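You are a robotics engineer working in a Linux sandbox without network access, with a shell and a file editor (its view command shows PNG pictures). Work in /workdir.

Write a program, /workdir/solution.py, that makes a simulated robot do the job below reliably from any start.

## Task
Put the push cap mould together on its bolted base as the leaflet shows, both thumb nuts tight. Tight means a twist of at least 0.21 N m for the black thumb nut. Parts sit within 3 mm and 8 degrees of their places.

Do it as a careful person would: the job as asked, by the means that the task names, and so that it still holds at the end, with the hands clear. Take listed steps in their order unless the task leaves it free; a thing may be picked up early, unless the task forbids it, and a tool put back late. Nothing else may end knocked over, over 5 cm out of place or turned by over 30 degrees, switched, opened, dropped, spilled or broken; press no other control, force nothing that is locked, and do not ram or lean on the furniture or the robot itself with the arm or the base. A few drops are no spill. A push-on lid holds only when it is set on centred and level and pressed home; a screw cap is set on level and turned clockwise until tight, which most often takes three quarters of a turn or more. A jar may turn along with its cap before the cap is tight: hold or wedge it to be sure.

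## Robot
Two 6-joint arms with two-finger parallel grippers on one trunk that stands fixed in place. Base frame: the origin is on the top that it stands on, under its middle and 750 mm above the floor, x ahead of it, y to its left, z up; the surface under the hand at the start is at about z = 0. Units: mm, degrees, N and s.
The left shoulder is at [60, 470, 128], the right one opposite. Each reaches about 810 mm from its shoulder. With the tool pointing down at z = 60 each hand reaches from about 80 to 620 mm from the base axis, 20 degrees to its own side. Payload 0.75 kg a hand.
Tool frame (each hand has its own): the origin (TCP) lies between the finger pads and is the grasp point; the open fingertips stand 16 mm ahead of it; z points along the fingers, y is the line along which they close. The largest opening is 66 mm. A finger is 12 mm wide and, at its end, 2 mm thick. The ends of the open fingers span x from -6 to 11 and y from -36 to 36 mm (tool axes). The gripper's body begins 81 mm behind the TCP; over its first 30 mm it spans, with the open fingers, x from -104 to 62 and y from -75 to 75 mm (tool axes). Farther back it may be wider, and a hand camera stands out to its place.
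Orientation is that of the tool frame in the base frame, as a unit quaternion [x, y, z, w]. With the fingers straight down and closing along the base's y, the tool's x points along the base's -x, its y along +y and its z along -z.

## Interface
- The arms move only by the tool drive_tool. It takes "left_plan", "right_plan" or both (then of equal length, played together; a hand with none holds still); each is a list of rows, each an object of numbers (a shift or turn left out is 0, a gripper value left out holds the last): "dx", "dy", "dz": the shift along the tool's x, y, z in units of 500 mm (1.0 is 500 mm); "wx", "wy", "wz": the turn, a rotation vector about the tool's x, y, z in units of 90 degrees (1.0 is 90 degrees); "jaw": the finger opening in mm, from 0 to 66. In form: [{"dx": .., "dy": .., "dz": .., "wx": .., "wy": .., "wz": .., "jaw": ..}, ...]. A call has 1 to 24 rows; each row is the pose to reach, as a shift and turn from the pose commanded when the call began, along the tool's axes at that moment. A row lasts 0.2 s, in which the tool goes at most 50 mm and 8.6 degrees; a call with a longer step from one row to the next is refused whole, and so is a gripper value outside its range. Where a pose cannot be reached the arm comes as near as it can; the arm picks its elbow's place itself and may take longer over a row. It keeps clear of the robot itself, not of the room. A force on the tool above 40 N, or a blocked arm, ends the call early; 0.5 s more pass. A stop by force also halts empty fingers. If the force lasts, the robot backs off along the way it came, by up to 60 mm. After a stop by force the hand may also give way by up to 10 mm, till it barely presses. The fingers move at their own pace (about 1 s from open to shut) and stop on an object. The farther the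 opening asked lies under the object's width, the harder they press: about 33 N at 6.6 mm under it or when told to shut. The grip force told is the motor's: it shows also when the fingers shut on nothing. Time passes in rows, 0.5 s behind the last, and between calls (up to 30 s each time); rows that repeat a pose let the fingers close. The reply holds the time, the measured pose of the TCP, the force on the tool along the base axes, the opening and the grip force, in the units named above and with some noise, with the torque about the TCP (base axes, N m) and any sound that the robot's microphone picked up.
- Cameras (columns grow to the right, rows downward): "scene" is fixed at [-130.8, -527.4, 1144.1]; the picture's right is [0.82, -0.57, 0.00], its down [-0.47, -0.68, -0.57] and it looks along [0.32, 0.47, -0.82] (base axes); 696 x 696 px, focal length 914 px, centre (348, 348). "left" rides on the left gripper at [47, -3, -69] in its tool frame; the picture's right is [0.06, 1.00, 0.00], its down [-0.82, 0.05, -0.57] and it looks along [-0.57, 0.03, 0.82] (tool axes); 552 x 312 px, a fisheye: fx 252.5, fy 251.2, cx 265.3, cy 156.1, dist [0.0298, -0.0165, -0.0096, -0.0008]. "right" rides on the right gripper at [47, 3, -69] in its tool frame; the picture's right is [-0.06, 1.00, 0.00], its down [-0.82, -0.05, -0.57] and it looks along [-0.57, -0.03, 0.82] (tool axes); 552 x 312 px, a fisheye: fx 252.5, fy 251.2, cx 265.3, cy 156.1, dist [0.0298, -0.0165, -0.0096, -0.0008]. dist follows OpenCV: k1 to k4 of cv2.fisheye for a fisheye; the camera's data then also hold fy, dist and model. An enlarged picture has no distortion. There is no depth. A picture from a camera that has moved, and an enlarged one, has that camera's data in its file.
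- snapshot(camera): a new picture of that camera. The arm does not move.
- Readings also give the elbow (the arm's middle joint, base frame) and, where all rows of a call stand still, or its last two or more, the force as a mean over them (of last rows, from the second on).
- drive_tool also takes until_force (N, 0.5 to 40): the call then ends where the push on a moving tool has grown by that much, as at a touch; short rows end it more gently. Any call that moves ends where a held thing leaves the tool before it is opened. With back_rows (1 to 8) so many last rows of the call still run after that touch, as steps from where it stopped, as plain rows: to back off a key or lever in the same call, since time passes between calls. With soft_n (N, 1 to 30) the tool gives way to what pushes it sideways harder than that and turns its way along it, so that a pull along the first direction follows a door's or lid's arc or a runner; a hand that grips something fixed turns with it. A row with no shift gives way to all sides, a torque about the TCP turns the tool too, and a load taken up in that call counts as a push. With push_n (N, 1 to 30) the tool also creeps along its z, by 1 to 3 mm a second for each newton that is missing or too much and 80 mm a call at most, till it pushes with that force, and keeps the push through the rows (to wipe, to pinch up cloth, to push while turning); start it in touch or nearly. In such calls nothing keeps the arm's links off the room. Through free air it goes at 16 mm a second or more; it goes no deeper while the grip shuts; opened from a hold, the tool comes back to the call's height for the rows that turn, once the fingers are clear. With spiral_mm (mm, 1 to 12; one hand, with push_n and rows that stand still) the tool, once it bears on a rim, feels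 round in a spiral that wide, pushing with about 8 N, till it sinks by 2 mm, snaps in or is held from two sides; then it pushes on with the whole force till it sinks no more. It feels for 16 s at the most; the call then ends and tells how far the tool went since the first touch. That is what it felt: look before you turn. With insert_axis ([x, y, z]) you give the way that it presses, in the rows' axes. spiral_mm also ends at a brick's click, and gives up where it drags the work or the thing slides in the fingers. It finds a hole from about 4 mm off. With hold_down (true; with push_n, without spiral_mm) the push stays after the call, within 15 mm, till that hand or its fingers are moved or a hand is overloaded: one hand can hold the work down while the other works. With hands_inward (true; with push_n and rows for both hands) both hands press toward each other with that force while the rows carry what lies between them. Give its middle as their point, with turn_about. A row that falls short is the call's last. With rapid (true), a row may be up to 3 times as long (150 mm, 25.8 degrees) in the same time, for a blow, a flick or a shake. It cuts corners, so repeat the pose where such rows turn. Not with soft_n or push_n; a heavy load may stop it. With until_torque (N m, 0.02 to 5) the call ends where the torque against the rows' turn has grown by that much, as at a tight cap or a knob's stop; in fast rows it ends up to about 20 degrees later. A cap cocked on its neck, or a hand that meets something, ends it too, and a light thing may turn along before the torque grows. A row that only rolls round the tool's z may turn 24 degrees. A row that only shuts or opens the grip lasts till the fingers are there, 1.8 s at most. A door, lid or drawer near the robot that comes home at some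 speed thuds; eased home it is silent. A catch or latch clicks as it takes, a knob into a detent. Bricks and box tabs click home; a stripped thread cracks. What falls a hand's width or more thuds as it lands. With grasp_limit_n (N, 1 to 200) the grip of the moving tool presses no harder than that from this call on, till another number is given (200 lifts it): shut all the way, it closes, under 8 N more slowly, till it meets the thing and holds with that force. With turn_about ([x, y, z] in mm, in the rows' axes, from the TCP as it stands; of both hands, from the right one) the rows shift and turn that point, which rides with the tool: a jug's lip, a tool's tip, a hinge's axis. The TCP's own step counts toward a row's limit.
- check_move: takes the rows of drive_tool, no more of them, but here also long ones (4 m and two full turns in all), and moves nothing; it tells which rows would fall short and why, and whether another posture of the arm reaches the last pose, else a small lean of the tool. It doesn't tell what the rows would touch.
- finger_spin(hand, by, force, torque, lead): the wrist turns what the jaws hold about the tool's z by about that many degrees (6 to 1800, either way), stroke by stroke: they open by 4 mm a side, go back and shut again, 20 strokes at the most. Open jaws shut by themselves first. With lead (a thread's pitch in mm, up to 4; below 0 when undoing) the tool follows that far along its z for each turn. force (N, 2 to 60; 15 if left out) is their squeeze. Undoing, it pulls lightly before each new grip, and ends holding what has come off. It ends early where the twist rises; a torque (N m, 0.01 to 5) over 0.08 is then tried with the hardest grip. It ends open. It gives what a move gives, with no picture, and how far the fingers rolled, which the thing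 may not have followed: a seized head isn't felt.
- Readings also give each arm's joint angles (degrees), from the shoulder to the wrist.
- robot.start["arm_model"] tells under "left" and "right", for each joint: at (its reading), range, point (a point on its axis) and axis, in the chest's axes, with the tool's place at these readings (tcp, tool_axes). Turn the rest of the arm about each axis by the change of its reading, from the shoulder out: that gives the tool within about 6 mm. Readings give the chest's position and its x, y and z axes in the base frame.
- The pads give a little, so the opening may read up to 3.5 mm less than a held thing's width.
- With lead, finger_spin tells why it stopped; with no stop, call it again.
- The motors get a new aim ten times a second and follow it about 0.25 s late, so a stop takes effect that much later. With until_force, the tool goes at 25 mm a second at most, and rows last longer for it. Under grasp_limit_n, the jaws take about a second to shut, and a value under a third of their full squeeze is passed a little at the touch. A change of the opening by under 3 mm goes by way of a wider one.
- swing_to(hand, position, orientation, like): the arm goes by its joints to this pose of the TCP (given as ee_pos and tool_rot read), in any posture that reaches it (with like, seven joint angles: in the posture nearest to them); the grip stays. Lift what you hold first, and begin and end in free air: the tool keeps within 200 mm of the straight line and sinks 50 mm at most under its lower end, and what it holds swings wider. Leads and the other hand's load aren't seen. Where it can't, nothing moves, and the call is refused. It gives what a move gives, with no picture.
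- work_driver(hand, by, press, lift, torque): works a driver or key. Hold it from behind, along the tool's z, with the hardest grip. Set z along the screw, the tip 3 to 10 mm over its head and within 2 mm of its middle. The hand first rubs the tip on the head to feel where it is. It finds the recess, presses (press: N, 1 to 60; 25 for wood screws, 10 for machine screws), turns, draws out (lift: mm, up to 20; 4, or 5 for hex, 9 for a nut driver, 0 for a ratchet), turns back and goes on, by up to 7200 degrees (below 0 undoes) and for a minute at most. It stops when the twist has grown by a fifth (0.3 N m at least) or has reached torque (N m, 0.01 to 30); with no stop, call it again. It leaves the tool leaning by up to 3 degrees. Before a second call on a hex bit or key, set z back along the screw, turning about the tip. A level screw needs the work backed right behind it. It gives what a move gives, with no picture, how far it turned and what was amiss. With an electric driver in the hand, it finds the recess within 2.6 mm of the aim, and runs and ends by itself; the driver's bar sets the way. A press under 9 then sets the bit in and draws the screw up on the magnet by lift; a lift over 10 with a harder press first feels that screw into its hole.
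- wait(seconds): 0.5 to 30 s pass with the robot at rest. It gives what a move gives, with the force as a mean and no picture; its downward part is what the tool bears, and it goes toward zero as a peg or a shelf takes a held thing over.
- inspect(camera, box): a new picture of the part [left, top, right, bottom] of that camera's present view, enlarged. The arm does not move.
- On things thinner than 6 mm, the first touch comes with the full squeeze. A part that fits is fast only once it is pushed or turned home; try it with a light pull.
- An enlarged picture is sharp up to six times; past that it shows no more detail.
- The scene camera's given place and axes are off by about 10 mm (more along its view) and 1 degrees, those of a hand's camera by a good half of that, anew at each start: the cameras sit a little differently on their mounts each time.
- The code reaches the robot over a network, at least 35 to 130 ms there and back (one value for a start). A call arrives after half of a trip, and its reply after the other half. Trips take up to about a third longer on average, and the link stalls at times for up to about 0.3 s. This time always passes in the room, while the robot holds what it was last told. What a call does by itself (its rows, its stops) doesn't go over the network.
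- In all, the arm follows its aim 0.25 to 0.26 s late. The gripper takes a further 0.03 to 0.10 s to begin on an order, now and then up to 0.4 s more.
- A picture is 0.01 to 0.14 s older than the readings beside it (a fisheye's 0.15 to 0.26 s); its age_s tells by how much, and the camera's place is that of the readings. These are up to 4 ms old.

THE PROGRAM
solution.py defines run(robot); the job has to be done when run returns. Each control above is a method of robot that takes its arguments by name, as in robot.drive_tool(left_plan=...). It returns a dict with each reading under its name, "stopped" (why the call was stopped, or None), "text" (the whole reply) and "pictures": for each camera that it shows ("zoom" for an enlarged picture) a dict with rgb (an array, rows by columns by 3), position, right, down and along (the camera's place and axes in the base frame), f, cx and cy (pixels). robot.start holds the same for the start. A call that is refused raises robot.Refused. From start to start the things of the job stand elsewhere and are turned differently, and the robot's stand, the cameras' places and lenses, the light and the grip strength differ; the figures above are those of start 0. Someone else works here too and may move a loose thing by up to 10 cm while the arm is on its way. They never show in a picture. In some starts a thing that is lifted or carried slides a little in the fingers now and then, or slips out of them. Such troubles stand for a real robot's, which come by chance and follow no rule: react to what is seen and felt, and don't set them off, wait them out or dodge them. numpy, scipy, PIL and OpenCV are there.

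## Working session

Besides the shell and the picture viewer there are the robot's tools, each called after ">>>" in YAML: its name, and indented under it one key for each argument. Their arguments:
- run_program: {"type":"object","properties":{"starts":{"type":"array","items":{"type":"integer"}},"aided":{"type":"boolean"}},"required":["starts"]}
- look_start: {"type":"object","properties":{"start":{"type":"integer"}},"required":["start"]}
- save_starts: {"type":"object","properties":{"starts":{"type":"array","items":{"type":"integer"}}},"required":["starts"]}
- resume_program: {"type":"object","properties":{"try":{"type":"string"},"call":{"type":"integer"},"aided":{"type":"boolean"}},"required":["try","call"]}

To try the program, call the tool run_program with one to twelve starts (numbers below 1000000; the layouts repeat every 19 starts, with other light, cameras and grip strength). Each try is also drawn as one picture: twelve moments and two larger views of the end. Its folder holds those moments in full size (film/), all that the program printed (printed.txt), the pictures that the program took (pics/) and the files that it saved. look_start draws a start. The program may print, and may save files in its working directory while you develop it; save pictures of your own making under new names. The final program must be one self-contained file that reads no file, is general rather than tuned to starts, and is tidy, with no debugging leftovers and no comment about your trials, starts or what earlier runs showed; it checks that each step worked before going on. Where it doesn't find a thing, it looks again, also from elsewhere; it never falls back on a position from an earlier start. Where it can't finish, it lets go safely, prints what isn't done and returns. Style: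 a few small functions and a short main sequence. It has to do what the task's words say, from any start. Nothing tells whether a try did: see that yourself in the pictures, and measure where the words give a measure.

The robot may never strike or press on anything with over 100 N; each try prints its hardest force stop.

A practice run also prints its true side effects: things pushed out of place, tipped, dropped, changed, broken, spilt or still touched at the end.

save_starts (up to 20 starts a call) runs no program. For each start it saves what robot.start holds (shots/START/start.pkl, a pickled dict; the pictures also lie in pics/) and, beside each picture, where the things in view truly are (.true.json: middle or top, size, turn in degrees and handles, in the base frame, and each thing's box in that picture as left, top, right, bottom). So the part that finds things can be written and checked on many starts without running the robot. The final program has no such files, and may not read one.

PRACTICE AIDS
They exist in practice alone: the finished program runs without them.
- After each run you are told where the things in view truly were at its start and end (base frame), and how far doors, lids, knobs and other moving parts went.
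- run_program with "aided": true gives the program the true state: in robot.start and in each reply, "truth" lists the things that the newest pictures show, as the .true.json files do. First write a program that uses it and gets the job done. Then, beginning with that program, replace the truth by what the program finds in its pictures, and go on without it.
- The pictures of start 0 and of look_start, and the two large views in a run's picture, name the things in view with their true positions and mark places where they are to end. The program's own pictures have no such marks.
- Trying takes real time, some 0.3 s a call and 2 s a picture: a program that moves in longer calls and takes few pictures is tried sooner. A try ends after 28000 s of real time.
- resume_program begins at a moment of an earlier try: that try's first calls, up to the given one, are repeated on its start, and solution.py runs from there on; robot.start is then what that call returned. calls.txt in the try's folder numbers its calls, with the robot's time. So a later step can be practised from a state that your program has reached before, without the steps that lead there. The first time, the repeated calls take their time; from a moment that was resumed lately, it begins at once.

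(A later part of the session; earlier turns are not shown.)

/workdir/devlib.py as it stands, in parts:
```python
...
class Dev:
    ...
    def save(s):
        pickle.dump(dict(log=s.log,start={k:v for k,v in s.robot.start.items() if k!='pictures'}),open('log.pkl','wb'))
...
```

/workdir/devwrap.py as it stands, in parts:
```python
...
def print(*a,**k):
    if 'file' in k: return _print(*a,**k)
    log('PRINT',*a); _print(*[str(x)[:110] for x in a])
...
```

View /workdir/runs/041_start201/film.png

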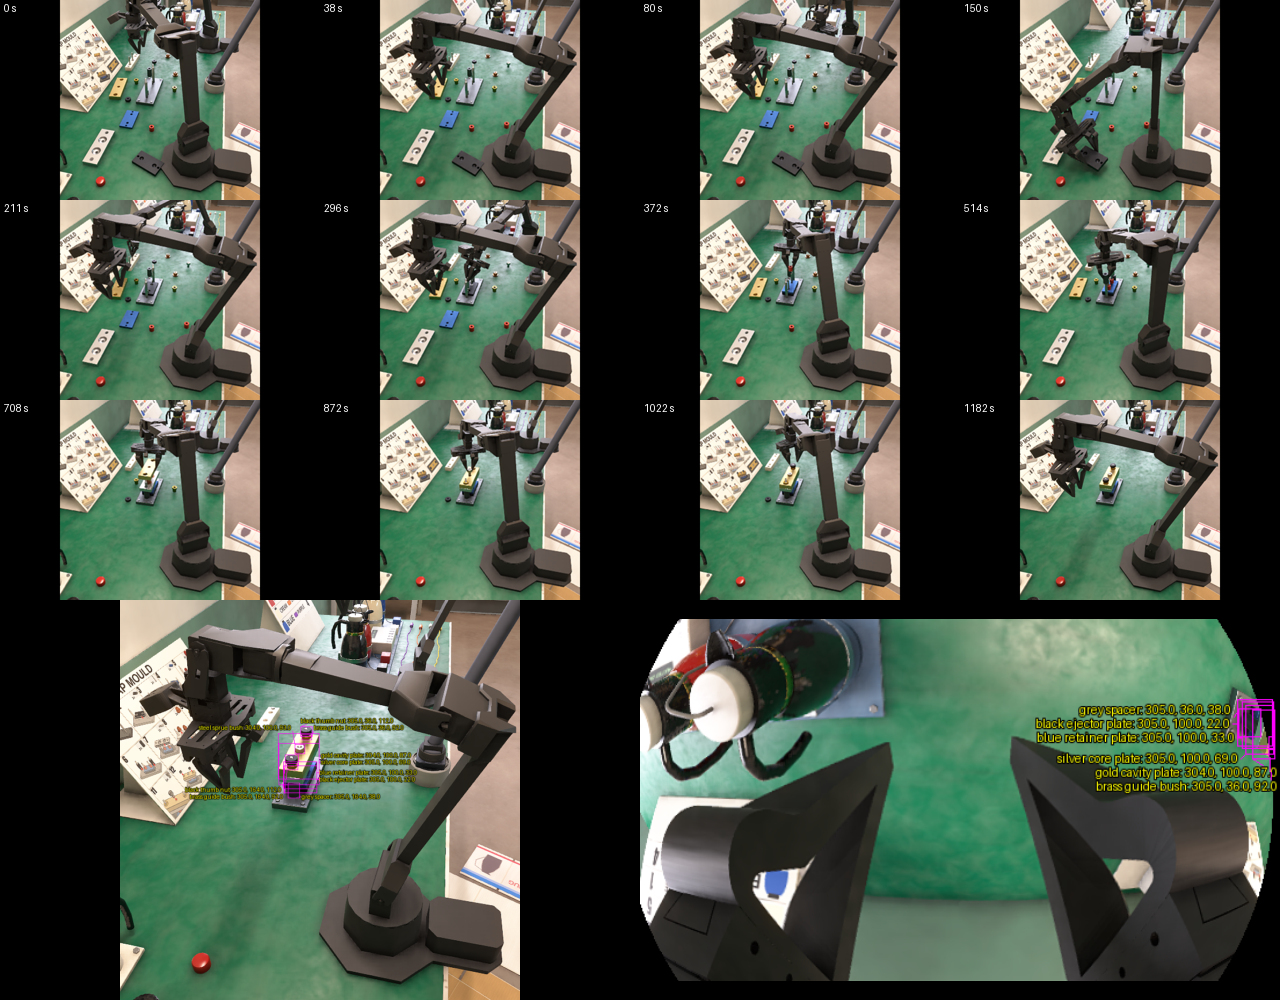

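```bash
cd /workdir; cat runs/04[12]_*/calls.txt | cut -d' ' -f4- | sed 's/[0-9.]\+/N/g' | sort | uniq -c | sort -rn | head -20
python3 - <<'E'
import glob
from PIL import Image, ImageDraw
ds=sorted(glob.glob('runs/04[12]_start*'))
print(Image.open(glob.glob(ds[0]+'/film/11_*')[0]).size)
for k in range(2):
    sub=ds[k*10:k*10+10]
    W=Image.new('RGB',(4*480,3*480))
    for i,d in enumerate(sub):
        im=Image.open(glob.glob(d+'/film/11_*')[0]).convert('RGB')
        im.thumbnail((480,480))
        ImageDraw.Draw(im).text((5,5),d[-8:],fill=(255,255,0))
        W.paste(im,((i%4)*480,(i//4)*480))
    W.save(f'/tmp/ends{k}.png')
E
ls runs/042_start219/pics | tail -8
```

```text
  10529 drive_tool
   2610 inspect
(640, 400)
766_zoom.json
766_zoom.png
770_zoom.json
770_zoom.png
772_zoom.json
772_zoom.png
817_zoom.json
817_zoom.png
```

```bash
cd /workdir; sed -n 1,520p solution.py
```

```text
"""Puts the push cap mould together. The hand cameras measure every pose by fitting shape models to edges."""
import contextlib
import copy
import functools
import itertools
from dataclasses import dataclass

import cv2
import numpy as np
from scipy import fft
from scipy.optimize import least_squares
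from scipy.spatial.transform import Rotation

inv, norm = np.linalg.inv, np.linalg.norm


# ---------------------------------------------------------------- poses (4 x 4 matrices; mm and degrees)

def pose(at=(0, 0, 0), turn=(0, 0, 0)):
    T = np.eye(4)
    T[:3, :3], T[:3, 3] = cv2.Rodrigues(np.radians(np.array(turn, float)))[0], at
    return T


def frame(at, rotation):
    return pose(at, rotation.as_rotvec(degrees=True))


def upright(x, y, z=0, yaw=0):
    return pose((x, y, z), (0, 0, yaw))


def raised(T, by):
    return pose((0, 0, by)) @ T


def apply(T, points):
    return np.asarray(points, float) @ T[:3, :3].T + T[:3, 3]


def turn_of(T):
    return Rotation.from_matrix(T[:3, :3]).as_rotvec(degrees=True)


def yaw_of(T):
    return np.degrees(np.arctan2(T[1, 0], T[0, 0]))


def tilt_of(T):
    return np.degrees(np.arccos(T[2, 2].clip(-1, 1)))


def nudged(T, by):
    """T shifted by by[:3] and turned about its own origin by by[3:]."""
    out = pose(turn=by[3:]) @ T
    out[:3, 3] = T[:3, 3] + by[:3]
    return out


def gap(A, B):
    """The nudge that takes B to A."""
    return np.r_[A[:3, 3] - B[:3, 3], turn_of(A @ inv(B))]


def swing(a, b):
    """The shortest turn from direction a to direction b."""
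    axis = np.cross(a, b)
    return axis / (norm(axis) + 1e-12) * np.degrees(np.arctan2(norm(axis), np.dot(a, b)))


# ---------------------------------------------------------------- shapes

def quad(x0, x1, y0, y1, z):
    return [(x0, y0, z), (x1, y0, z), (x1, y1, z), (x0, y1, z)]


def box(x0, x1, y0, y1, z0, z1):
    return quad(x0, x1, y0, y1, z0) + quad(x0, x1, y0, y1, z1)


def slab(length, width, height, bevel=.45):
    x, y = length / 2, width / 2
    return quad(-x, x, -y, y, 0) + quad(bevel - x, x - bevel, bevel - y, y - bevel, height)


def pair(x, *rest):
    return [(x, *rest), (-x, *rest)]


def line(a, b, step):
    a, along = np.array(a, float), np.subtract(b, a)
    n = max(1, int(norm(along) / step))
    return np.c_[a + np.outer((np.arange(n) + .5) / n, along), np.tile(along / norm(along), (n, 1))]


def ring(x, y, r, z, step):
    a = np.linspace(0, 2 * np.pi, max(10, int(6.3 * r / step)), endpoint=False)
    return np.c_[x + r * np.cos(a), y + r * np.sin(a), z + 0 * a, -np.sin(a), np.cos(a), 0 * a]


def faces(corners):
    """Outward normals and offsets of a block's six faces."""
    c = corners[np.array([(0, 1, 2, 3), (4, 5, 6, 7), (0, 1, 5, 4), (1, 2, 6, 5), (2, 3, 7, 6), (3, 0, 4, 7)])]
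    n = np.cross(c[:, 2] - c[:, 0], c[:, 3] - c[:, 1])
    n *= (np.sign((n * (c.mean(1) - corners.mean(0))).sum(1)) / norm(n, axis=1))[:, None]
    return n, (n * c.mean(1)).sum(1)


def corners_of(shape, T):
    return apply(T, np.vstack(shape.hulls()))


class Shape:
    """Convex blocks (8 corners), upright rods (x, y, r, z0, z1, top's r) and the rims of holes (x, y, r, z)."""

    def __init__(self, blocks=(), rods=(), rims=()):
        self.blocks, self.rods, self.rims = [np.array(b, float) for b in blocks], list(rods), list(rims)
        self.faces = [faces(b) for b in self.blocks]

    def joined(self, other, x, y, z):
        return Shape(self.blocks + [b + (x, y, z) for b in other.blocks],
                     self.rods + [np.add(r, (x, y, 0, z, z, 0)) for r in other.rods],
                     self.rims + [np.add(r, (x, y, 0, z)) for r in other.rims])

    def hulls(self):
        """The corners of each solid."""
        return self.blocks + [np.vstack([ring(x, y, r, z, 5)[:, :3] for z in ends]) for x, y, r, *ends, _ in self.rods]

    def outline(self, eye, step):
        """Points on the edges and silhouettes for this eye, and the edges' directions there."""
        out = [line(c[i], c[j], step) for c in self.blocks for k in range(4)
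               for i, j in ((k, (k + 1) % 4), (k + 4, (k + 1) % 4 + 4), (k, k + 4))]
        out += [ring(*rim, step) for rim in self.rims]
        for x, y, r, z0, z1, top in self.rods:
            out += [ring(x, y, r, z0, step), ring(x, y, top, z1, step)]
            away = np.hypot(eye[0] - x, eye[1] - y)
            if away > r and z1 - z0 > 5:
                for a in np.arctan2(eye[1] - y, eye[0] - x) + np.arccos(r / away) * np.array([1, -1]):
                    foot = x + r * np.cos(a), y + r * np.sin(a)
                    out.append(line((*foot, z0), (*foot, z1 - r + top), step))
        return np.hsplit(np.vstack(out), 2)

    def hides(self, points, eye, grow=-.1):
        ray = eye - points + 1e-7
        hidden = np.zeros(len(points), bool)
        for n, offset in self.faces:
            rate = ray @ n.T
            t = (offset + grow - points @ n.T) / rate
            hidden |= np.where(rate < 0, t, 0).max(1).clip(0) < np.where(rate > 0, t, 1).min(1).clip(None, 1)
        flat = (ray[:, :2] ** 2).sum(1)
        for x, y, r, z0, z1, _ in self.rods:
            off = points[:, :2] - (x, y)
            mid = -(off * ray[:, :2]).sum(1) / flat
            half = np.sqrt((mid ** 2 - ((off ** 2).sum(1) - (r + grow) ** 2) / flat).clip(0))
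            t = (np.array([[z0 - grow], [z1 + grow]]) - points[:, 2]) / ray[:, 2]
            hidden |= np.maximum(mid - half, t.min(0)).clip(0) < np.minimum(mid + half, t.max(0)).clip(None, 1)
        return hidden


# ---------------------------------------------------------------- the mould and the hand

@dataclass(eq=False)
class Kind:
    name: str
    colour: tuple           # of its top face, in middling light
    shape: Shape
    height: float           # of its top face
    width: float = 0        # between the fingers
    grip: float = 0         # height of the fingertips above its foot
    seats: tuple = ()       # along the base
    level: float = 0        # of its foot above the table, once seated
    entries: tuple = ()     # heights above the seat at which it meets something that guides it
    tilts: tuple = ()       # of its axis, as it may lie after a fall
    thread: float = 0       # the last stretch to its seat, which it goes by being turned

    @property
    def round(self):
        return not self.shape.blocks

    def rests(self):
        """The poses in which it may rest on the table with its middle over the origin; the upright one first."""
        poses = [pose(turn=(tilt, 0, 0)) @ pose((0, 0, -self.height / 2)) for tilt in (0, *self.tilts)]
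        return [raised(T, -corners_of(self.shape, T)[:, 2].min()) for T in poses]

    def face(self):
        """Points on its top face."""
        if self.round:
            bore = sum(rim[2] for rim in self.shape.rims[:1])
            return ring(0, 0, (bore + self.shape.rods[-1][5]) / 2, self.height, 3)[:, :3]
        a, b, c, d = self.shape.blocks[0][4:] * (.93, .8, 1)
        return np.vstack([line(a, b, 8), line(c, d, 8)])[:, :3]


def plate(length, height, rims):
    return Shape([slab(length, 56, height)], rims=[(x, 0, r, height) for x, r in rims]), height, 56


def propped(T):
    """The ways in which a plate at about this pose may lie with one side up on something."""
    level = upright(*T[:2, 3], 8, yaw_of(T))
    return [level @ pose(turn=(roll, pitch, 0)) for roll in (-16, -8, 0, 8, 16) for pitch in (-9, 0, 9)]


def turned(bore, *stages):
    height = stages[-1][2]
    return Shape((), [(0, 0, *stage) for stage in stages], [(0, 0, bore, z) for z in (0, height) if bore]), height


BASE = Kind("base", (170, 160, 155),
            Shape([slab(209, 82.4, 16, 0)],
                  pair(64, 0, 5.9, 16, 103.8, 4.45) + pair(64, 0, 4, 103.8, 122, 3) + pair(43, 0, 2.9, 16, 41.6, 1.6)
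                  + pair(94.2, 30, 4.6, 16, 20.4, 4.6) + pair(94.2, -30, 4.6, 16, 20.4, 4.6)), 16)
RACK = Kind("rack", (254, 248, 238), Shape([slab(170, 36, 24, 0)], pair(74.5, 0, 5.2, 24, 26.5, 5.2),
                                           [(x, 0, 7.1, 24) for x in (-50, 0, 50)]), 24)
PIN = Kind("ejector pin", (190, 182, 174), *turned(0, (6.5, 0, 5, 6.2), (4, 5, 69.6, 2.85)),
           8, 47, (-27, 27), 22, (6,), (92,))
NUT = Kind("black thumb nut", (78, 73, 72), *turned(4.4, (9, 0, 4, 9), (14, 4, 15, 13.3)),
           28, 2, (-64, 64), 105, (10,), (90, 180), 7.5)
STEPS = (
    Kind("black ejector plate", (78, 73, 72), *plate(100, 12, pair(43, 4.1) + pair(27, 7.7)),
         2.5, (0,), 16, (26,)),
    PIN,
    Kind("blue retainer plate", (85, 130, 190), *plate(100, 10, pair(43, 4.1) + pair(27, 5.2)),
         1.8, (0,), 28, (63, 14)),
    Kind("red buffer", (235, 92, 72), *turned(4.7, (10, 0, 22, 10)),
         20, 6, (-27, 27), 38, (53,), (90,)),
    Kind("grey spacer", (106, 100, 95), *turned(6.6, (12.5, 0, 45, 12.45)),
         25, 26, (-64, 64), 16, (106, 88), (90,)),
    Kind("silver core plate", (248, 235, 222), *plate(160, 16, pair(64, 7.1) + pair(27, 16.2)),
         2.5, (0,), 61, (61, 43, 30)),
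    Kind("copper core", (200, 112, 66), *turned(4.55, (15, 0, 8, 15), (11, 8, 22, 9.05)),
         22, 10, (-27, 27), 69, (22, 8), (107, 180)),
    Kind("gold cavity plate", (222, 178, 100), *plate(160, 20, pair(64, 9.9) + [(0, 6.6)]),
         3, (0,), 77, (45, 14)),
    Kind("brass guide bush", (215, 158, 50), *turned(6.35, (9, 0, 18, 9), (12, 18, 26, 12)),
         24, 19.5, (-64, 64), 79, (43, 25, 18), (80.5, 180)),
    Kind("steel sprue bush", (213, 203, 192), *turned(5.7, (6, 0, 19, 6), (11, 19, 30, 11), (10.9, 30, 31, 10)),
         22, 21, (0,), 78, (19,), (75, 90, 180)),
    NUT,
)
PINCH = np.array([3, 0, 10])  # the middle of the fingertips, in the tool's axes


def fingers(opening):
    y = opening / 2
    finger = np.array(quad(-1.6, 8.4, y - .2, y + 1.3, 16) + quad(-36.5, 26.7, y + 9.7, y + 45.2, -79))
    return Shape([finger, finger * (1, -1, 1)])


@functools.cache
def hand_points(opening):
    """Points all over the fingers, their rail, the wrist and the two cameras."""
    bodies = [box(-38, 30, -75, 75, -81, -111), box(-28, 28, -28, 28, -140, -225), box(33, 59, -15, 15, -61, -111),
              [(-106, -26, -90), (-50, -26, -108), (-50, 26, -108), (-106, 26, -90)] + quad(-112, -50, -26, 26, -140)]
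    lines = [line(a, b, 6) for c in fingers(opening).blocks + Shape(bodies).blocks
             for i, j, k, m in ((0, 1, 3, 2), (0, 1, 4, 5), (1, 2, 5, 6), (2, 3, 6, 7), (3, 0, 7, 4))
             for a, b in zip(np.linspace(c[i], c[j], 8), np.linspace(c[k], c[m], 8))]
    return np.vstack([points[:, :3] for points in lines] + fingers(opening).blocks)


def pointing(lean=0):
    """The tool pointing down, leant about the line along which its fingers close."""
    return pose(turn=(0, 180 + lean, 0))


def grasp(kind, lean, aside=-3):
    """The tool's pose as seen from a part that it holds; the pads lie a little aside of the tool's axis."""
    tilt = np.radians(min(abs(lean), 90))
    return pose((0, 0, kind.grip + 5 * (np.cos(tilt) + np.sin(tilt)))) @ pointing(lean) @ pose((aside, 0, -11))


# ---------------------------------------------------------------- pictures

def camera_pose(picture):
    return frame(picture["position"], Rotation.from_matrix(np.c_[picture["right"], picture["down"], picture["along"]]))


def sample(image, uv):
    flat = uv.reshape(-1, 2).astype("f4")
    grid = np.vstack([flat, np.zeros((1000 - len(flat) % 1000, 2), "f4")]).reshape(-1, 1000, 2)
    values = cv2.remap(image, grid, None, cv2.INTER_LINEAR).reshape(-1, *image.shape[2:])
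    return values[:len(flat)].reshape(uv.shape[:-1] + image.shape[2:])


def is_green(colours):
    red, green, blue = np.moveaxis(colours, -1, 0)
    return (green > 1.05 * red + 2) & (green > .95 * blue)


def grain(image, blur, floor):
    """Edge directions as unit complex numbers of twice the angle; faint edges give shorter ones."""
    soft = cv2.GaussianBlur(np.log(image + 25), (0, 0), blur)
    slope = (cv2.Sobel(soft, -1, 1, 0, ksize=1) + 1j * cv2.Sobel(soft, -1, 0, 1, ksize=1)) / 2
    return (slope ** 2).sum(2) / ((abs(slope) ** 2).sum(2) + floor ** 2)


def match(spectrum, uv, normals):
    """For every shift (wrapping round) of these edge points, how well they agree with a grain's spectrum."""
    mark = np.zeros(spectrum.shape, "c8")
    col, row = np.round(uv).astype(int).T
    np.add.at(mark, (row % mark.shape[0], col % mark.shape[1]), (normals @ (1, 1j)) ** 2 / len(uv))
    return fft.ifft2(spectrum * fft.fft2(mark).conj()).real


def in_turn(views):
    """Hands out copies, so that what is worked out from one picture is freed before the next."""
    return map(copy.copy, views)


class View:
    """An enlarged picture. T is the camera's pose, open marks the pixels that the hand does not cover."""

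    def __init__(self, picture, T):
        self.T, self.rgb = T, np.asarray(picture["rgb"])
        self.f, self.centre = picture["f"], np.array([picture["cx"], picture["cy"]]) - .5
        self.open = np.pad(np.ones(np.subtract(self.rgb.shape[:2], 8), "f4"), 4)

    def image(self):
        return cv2.GaussianBlur(self.rgb.astype("f4"), (0, 0), .7)

    def grain(self):
        return grain(self.image, 1.2, .03)

    def moved(self, T):
        twin = copy.copy(self)
        twin.T, twin.open = T, self.open.copy()
        return twin

    @property
    def eye(self):
        return self.T[:3, 3]

    def project(self, points):
        p = (points - self.eye) @ self.T[:3, :3]
        return self.centre + self.f * p[..., :2] / np.maximum(p[..., 2:], 1)

    def ray(self, uv):
        return self.T[:3, :3] @ np.r_[(uv - self.centre) / self.f, 1]

    def landing(self, uv, z):
        ray = self.ray(uv)
        return self.eye + ray * (z - self.eye[2]) / ray[2]

    def without(self, shape, T, margin=4):
        """This view with a shape masked out."""
        twin = self.moved(self.T)
        for corners in shape.hulls():
            hull = cv2.convexHull(self.project(apply(T, corners)).astype("i4"))
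            cv2.fillConvexPoly(twin.open, hull, 0)
            cv2.polylines(twin.open, [hull], True, 0, 2 * margin)
        return twin

    def sees(self, points, others=()):
        seen = sample(self.open, self.project(points)) > .99
        for shape, T in others:
            seen &= ~shape.hides(apply(inv(T), points), apply(inv(T), self.eye))
        return seen

    def colours(self, points):
        return sample(self.image, self.project(points))

    def edges(self, shape, T, others=(), spacing=3):
        """The edge points that should show: their places, pixels and normals in the picture."""
        eye = apply(inv(T), self.eye)
        points, along = shape.outline(eye, spacing * norm(eye) / self.f)
        seen = ~shape.hides(points, eye) & self.sees(apply(T, points), others)
        points, ahead = apply(T, points[seen]), apply(T, (points + .01 * along)[seen])
        uv = self.project(points)
        normals = (self.project(ahead) - uv)[:, ::-1] * (1, -1)
        return points, uv, normals / norm(normals, axis=1, keepdims=True)

    def slide(self, shape, T, reach, others=()):
        """T moved across the line of sight, by up to reach mm, to where its edges agree best."""
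        _, uv, normals = self.edges(shape, T, others)
        if len(uv) < 12:
            return T
        score = fft.fftshift(match(fft.fft2(np.pad(self.grain * self.open, (0, 88))), uv, normals))
        shifts = np.moveaxis(np.indices(score.shape)[::-1], 0, 2) - np.array(score.shape[::-1]) // 2
        near = norm(shifts, axis=2) <= reach * self.f / norm(T[:3, 3] - self.eye)
        turn = swing(self.ray(uv.mean(0)), self.ray(uv.mean(0) + shifts[near][score[near].argmax()]))
        return pose(self.eye, turn) @ pose(-self.eye) @ T

    def shifted(self, shape, T, reach, others=()):
        """Like slide, for a thing that stays on the table."""
        return pose(self.landing(self.project(self.slide(shape, T, reach, others)[:3, 3]), T[2, 3]), turn_of(T))

    def steps(self, uv, normals, reach):
        """Colour steps along each normal: their offsets in pixels and their strengths (0 to 1)."""
        offsets = np.arange(-reach - 2, reach + 3.)
        profile = sample(self.image, uv[:, None] + offsets[:, None] * normals[:, None])
        size = norm(profile[:, 2:] - profile[:, :-2], axis=2)
        a, b, c = size[:, :-2], size[:, 1:-1], size[:, 2:]
        strength = ((b > a) & (b >= c)) * b ** 2 / (b ** 2 + (.12 * profile[:, 2:-2].mean(2) + 3) ** 2)
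        return offsets[2:-2] + ((c - a) / np.maximum(4 * b - 2 * a - 2 * c, 1e-6)).clip(-.5, .5), strength

    def fit(self, shape, guess, spread, others=(), reaches=(10, 5, 3)):
        """The pose that lays the shape on the picture's edges, the share found, and its information matrix."""
        T, prior = guess, np.diag(1 / np.square(spread))
        for reach in reaches:
            points, uv, normals = self.edges(shape, T, others)
            if len(uv) < 12:
                return guess, 0., np.zeros((6, 6))
            moved = [self.project(apply(nudged(T, d) @ inv(T), points)) for d in np.eye(6) / 100]
            J = 100 * ((moved - uv) * normals).sum(2).T
            offsets, strength = self.steps(uv, normals, reach)
            change, pull = np.zeros(6), prior @ gap(T, guess)
            for width in np.geomspace(reach / 2, max(.7, reach / 8), 8):
                vote = strength * np.exp(-.5 * ((offsets - (J @ change)[:, None]) / width) ** 2)
                support = vote.sum(1)
                weight = 1 / (support + .15) / (2 * width) ** 2
                information = (J.T * weight * support) @ J
                change = np.linalg.solve(information + prior, J.T @ (weight * (vote * offsets).sum(1)) - pull)
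            T = nudged(T, change)
        return T, support.clip(0, 1).mean(), information

    def agreement(self, shape, T, others=()):
        """How well (up to 1) the picture bears out each edge point of a shape, in place and in direction."""
        _, uv, normals = self.edges(shape, T, others)
        if len(uv) < 6:
            return np.zeros(1)
        offsets, strength = self.steps(uv, normals, 3)
        support = (strength * np.exp(-.5 * (offsets / max(.8, .3 * self.f / norm(T[:3, 3] - self.eye))) ** 2)).sum(1)
        col, row = np.round(uv).astype(int).T
        return support.clip(0, 1) * np.cos(np.angle(self.grain[row, col] / (normals @ (1, 1j)) ** 2))

    def proof(self, shape, T, others=()):
        return self.agreement(shape, T, others).mean()

    def likeness(self, kind, T, others=()):
        """How much (up to 1) this looks like a thing of that kind, by its edges and its tint."""
        face = apply(T, kind.face * (1, 1, 1 if tilt_of(T) < 45 else .6))
        shown = face[self.sees(face, others)]
        if not len(shown):
            return 0.
        lit = np.outer(np.geomspace(1 / 700, 1 / 40, 40) * max(kind.colour), kind.colour).clip(0, 255)
        tint = norm(np.log((lit + 10) / (np.median(self.colours(shown), 0) + 10)), axis=1).min()
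        return self.proof(kind.shape, T, others) * min(1, .4 + len(shown) / len(face)) - 1.5 * max(0, tint - .15)

    def patches(self):
        """The middles of whatever stands out from the mat and has about the size of a round part."""
        odd = cv2.medianBlur((~is_green(self.image) * self.open).astype("u1"), 3)
        for corner, size in cv2.connectedComponentsWithStats(odd)[2][1:, :4].reshape(-1, 2, 2):
            if 15 < norm(self.landing(corner, 10) - self.landing(corner + size, 10)) < 100:
                yield corner + size / 2 - .5

    def postures(self, kind, uv):
        """Every way in which a round part may rest on the table with its middle at this pixel."""
        for rest in kind.rests:
            x, y, _ = self.landing(uv, apply(rest, (0, 0, kind.height / 2))[2])
            for yaw in range(0, 360 if abs(rest[2, 2]) < .9 else 1, 10):
                yield upright(x, y, 0, yaw) @ rest

    def search(self, kinds, cell=1.6, size=384):
        """Rough poses of whatever looks like the top face of one of these kinds standing on the table."""
        above = self.moved(pose(self.eye, (180, 0, 0)))
        above.f, middle = self.eye[2] / cell, self.landing(np.divide(self.open.shape, 2), 0)
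        above.centre = above.centre + size / 2 - above.project(middle)
        rows, cols = (np.indices((size, size)) - size / 2) * cell
        source = self.project(middle + np.dstack([cols, -rows, 0 * rows]))
        shown = cv2.erode(sample(self.open, source), np.ones((5, 5)))
        spectrum = fft.fft2(grain(sample(self.image, source), .7, .04) * shown)
        for kind in kinds:
            points, along = kind.shape.outline((0, 0, 1e4), cell)
            face = abs(points[:, 2] - kind.height) < .01
            yaws = range(0, 1 if kind.round else 180, 3)
            scores = np.zeros((len(yaws), size, size), "f4")
            for score, T in zip(scores, (upright(*middle[:2], 0, yaw) for yaw in yaws)):
                uv = above.project(apply(T, points[face])) - above.project(apply(T, (0, 0, kind.height)))
                score[:] = match(spectrum, uv, (along[face] @ T[:2, :3].T)[:, ::-1])
            best = scores.max(0)
            peaks = np.argwhere((best == cv2.dilate(best, np.ones((13, 13)))) & (best > .3))
            for row, col in sorted(peaks, key=lambda peak: -best[tuple(peak)])[:14 if kind.round else 2]:
                x, y, _ = above.landing(np.array([col, row]), kind.height)
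                yield kind, upright(x, y, 0, yaws[scores[:, row, col].argmax()])


# ---------------------------------------------------------------- an arm

UPPER_ARM, FOREARM, HAND, REACH = 305.9, 300., 199.7, 588.


class Setback(Exception):
    """A step did not work."""


class Bump(Setback):
    """A hand ran against something."""


class Defeat(Exception):
    """The job cannot be finished."""


def row(T, jaw=None):
    """A shift and turn as the robot takes it."""
    values = np.r_[T[:3, 3] / 500, turn_of(T) / 90].tolist() + [jaw] * (jaw is not None)
    return dict(zip(("dx", "dy", "dz", "wx", "wy", "wz", "jaw"), values))


class Arm:
    """Works in true poses: the joints truly stand at their readings plus offsets, which the camera measures."""

    def __init__(self, robot, side):
        self.robot, self.side, self.lens = robot, side, robot.start["pictures"][side]
        self.sign = 1 if side == "left" else -1
        self.shoulder = np.array([60., 470 * self.sign, 128])
        self.offsets, self.usual_offsets, self.held = np.zeros(6), np.zeros(6), None
        self.slack = np.array([.25, .55, .35, .03, .05, .27])
        self.note(robot.start)
        self.restart()
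        self.mount = inv(self.tool) @ camera_pose(self.lens)

    def note(self, reply):
        reading = frame(reply[self.side + "_ee_pos"], Rotation.from_quat(reply[self.side + "_tool_rot"]))
        self.read, self.opening = self.joints(reading), reply[self.side + "_opening"]
        return reply
```

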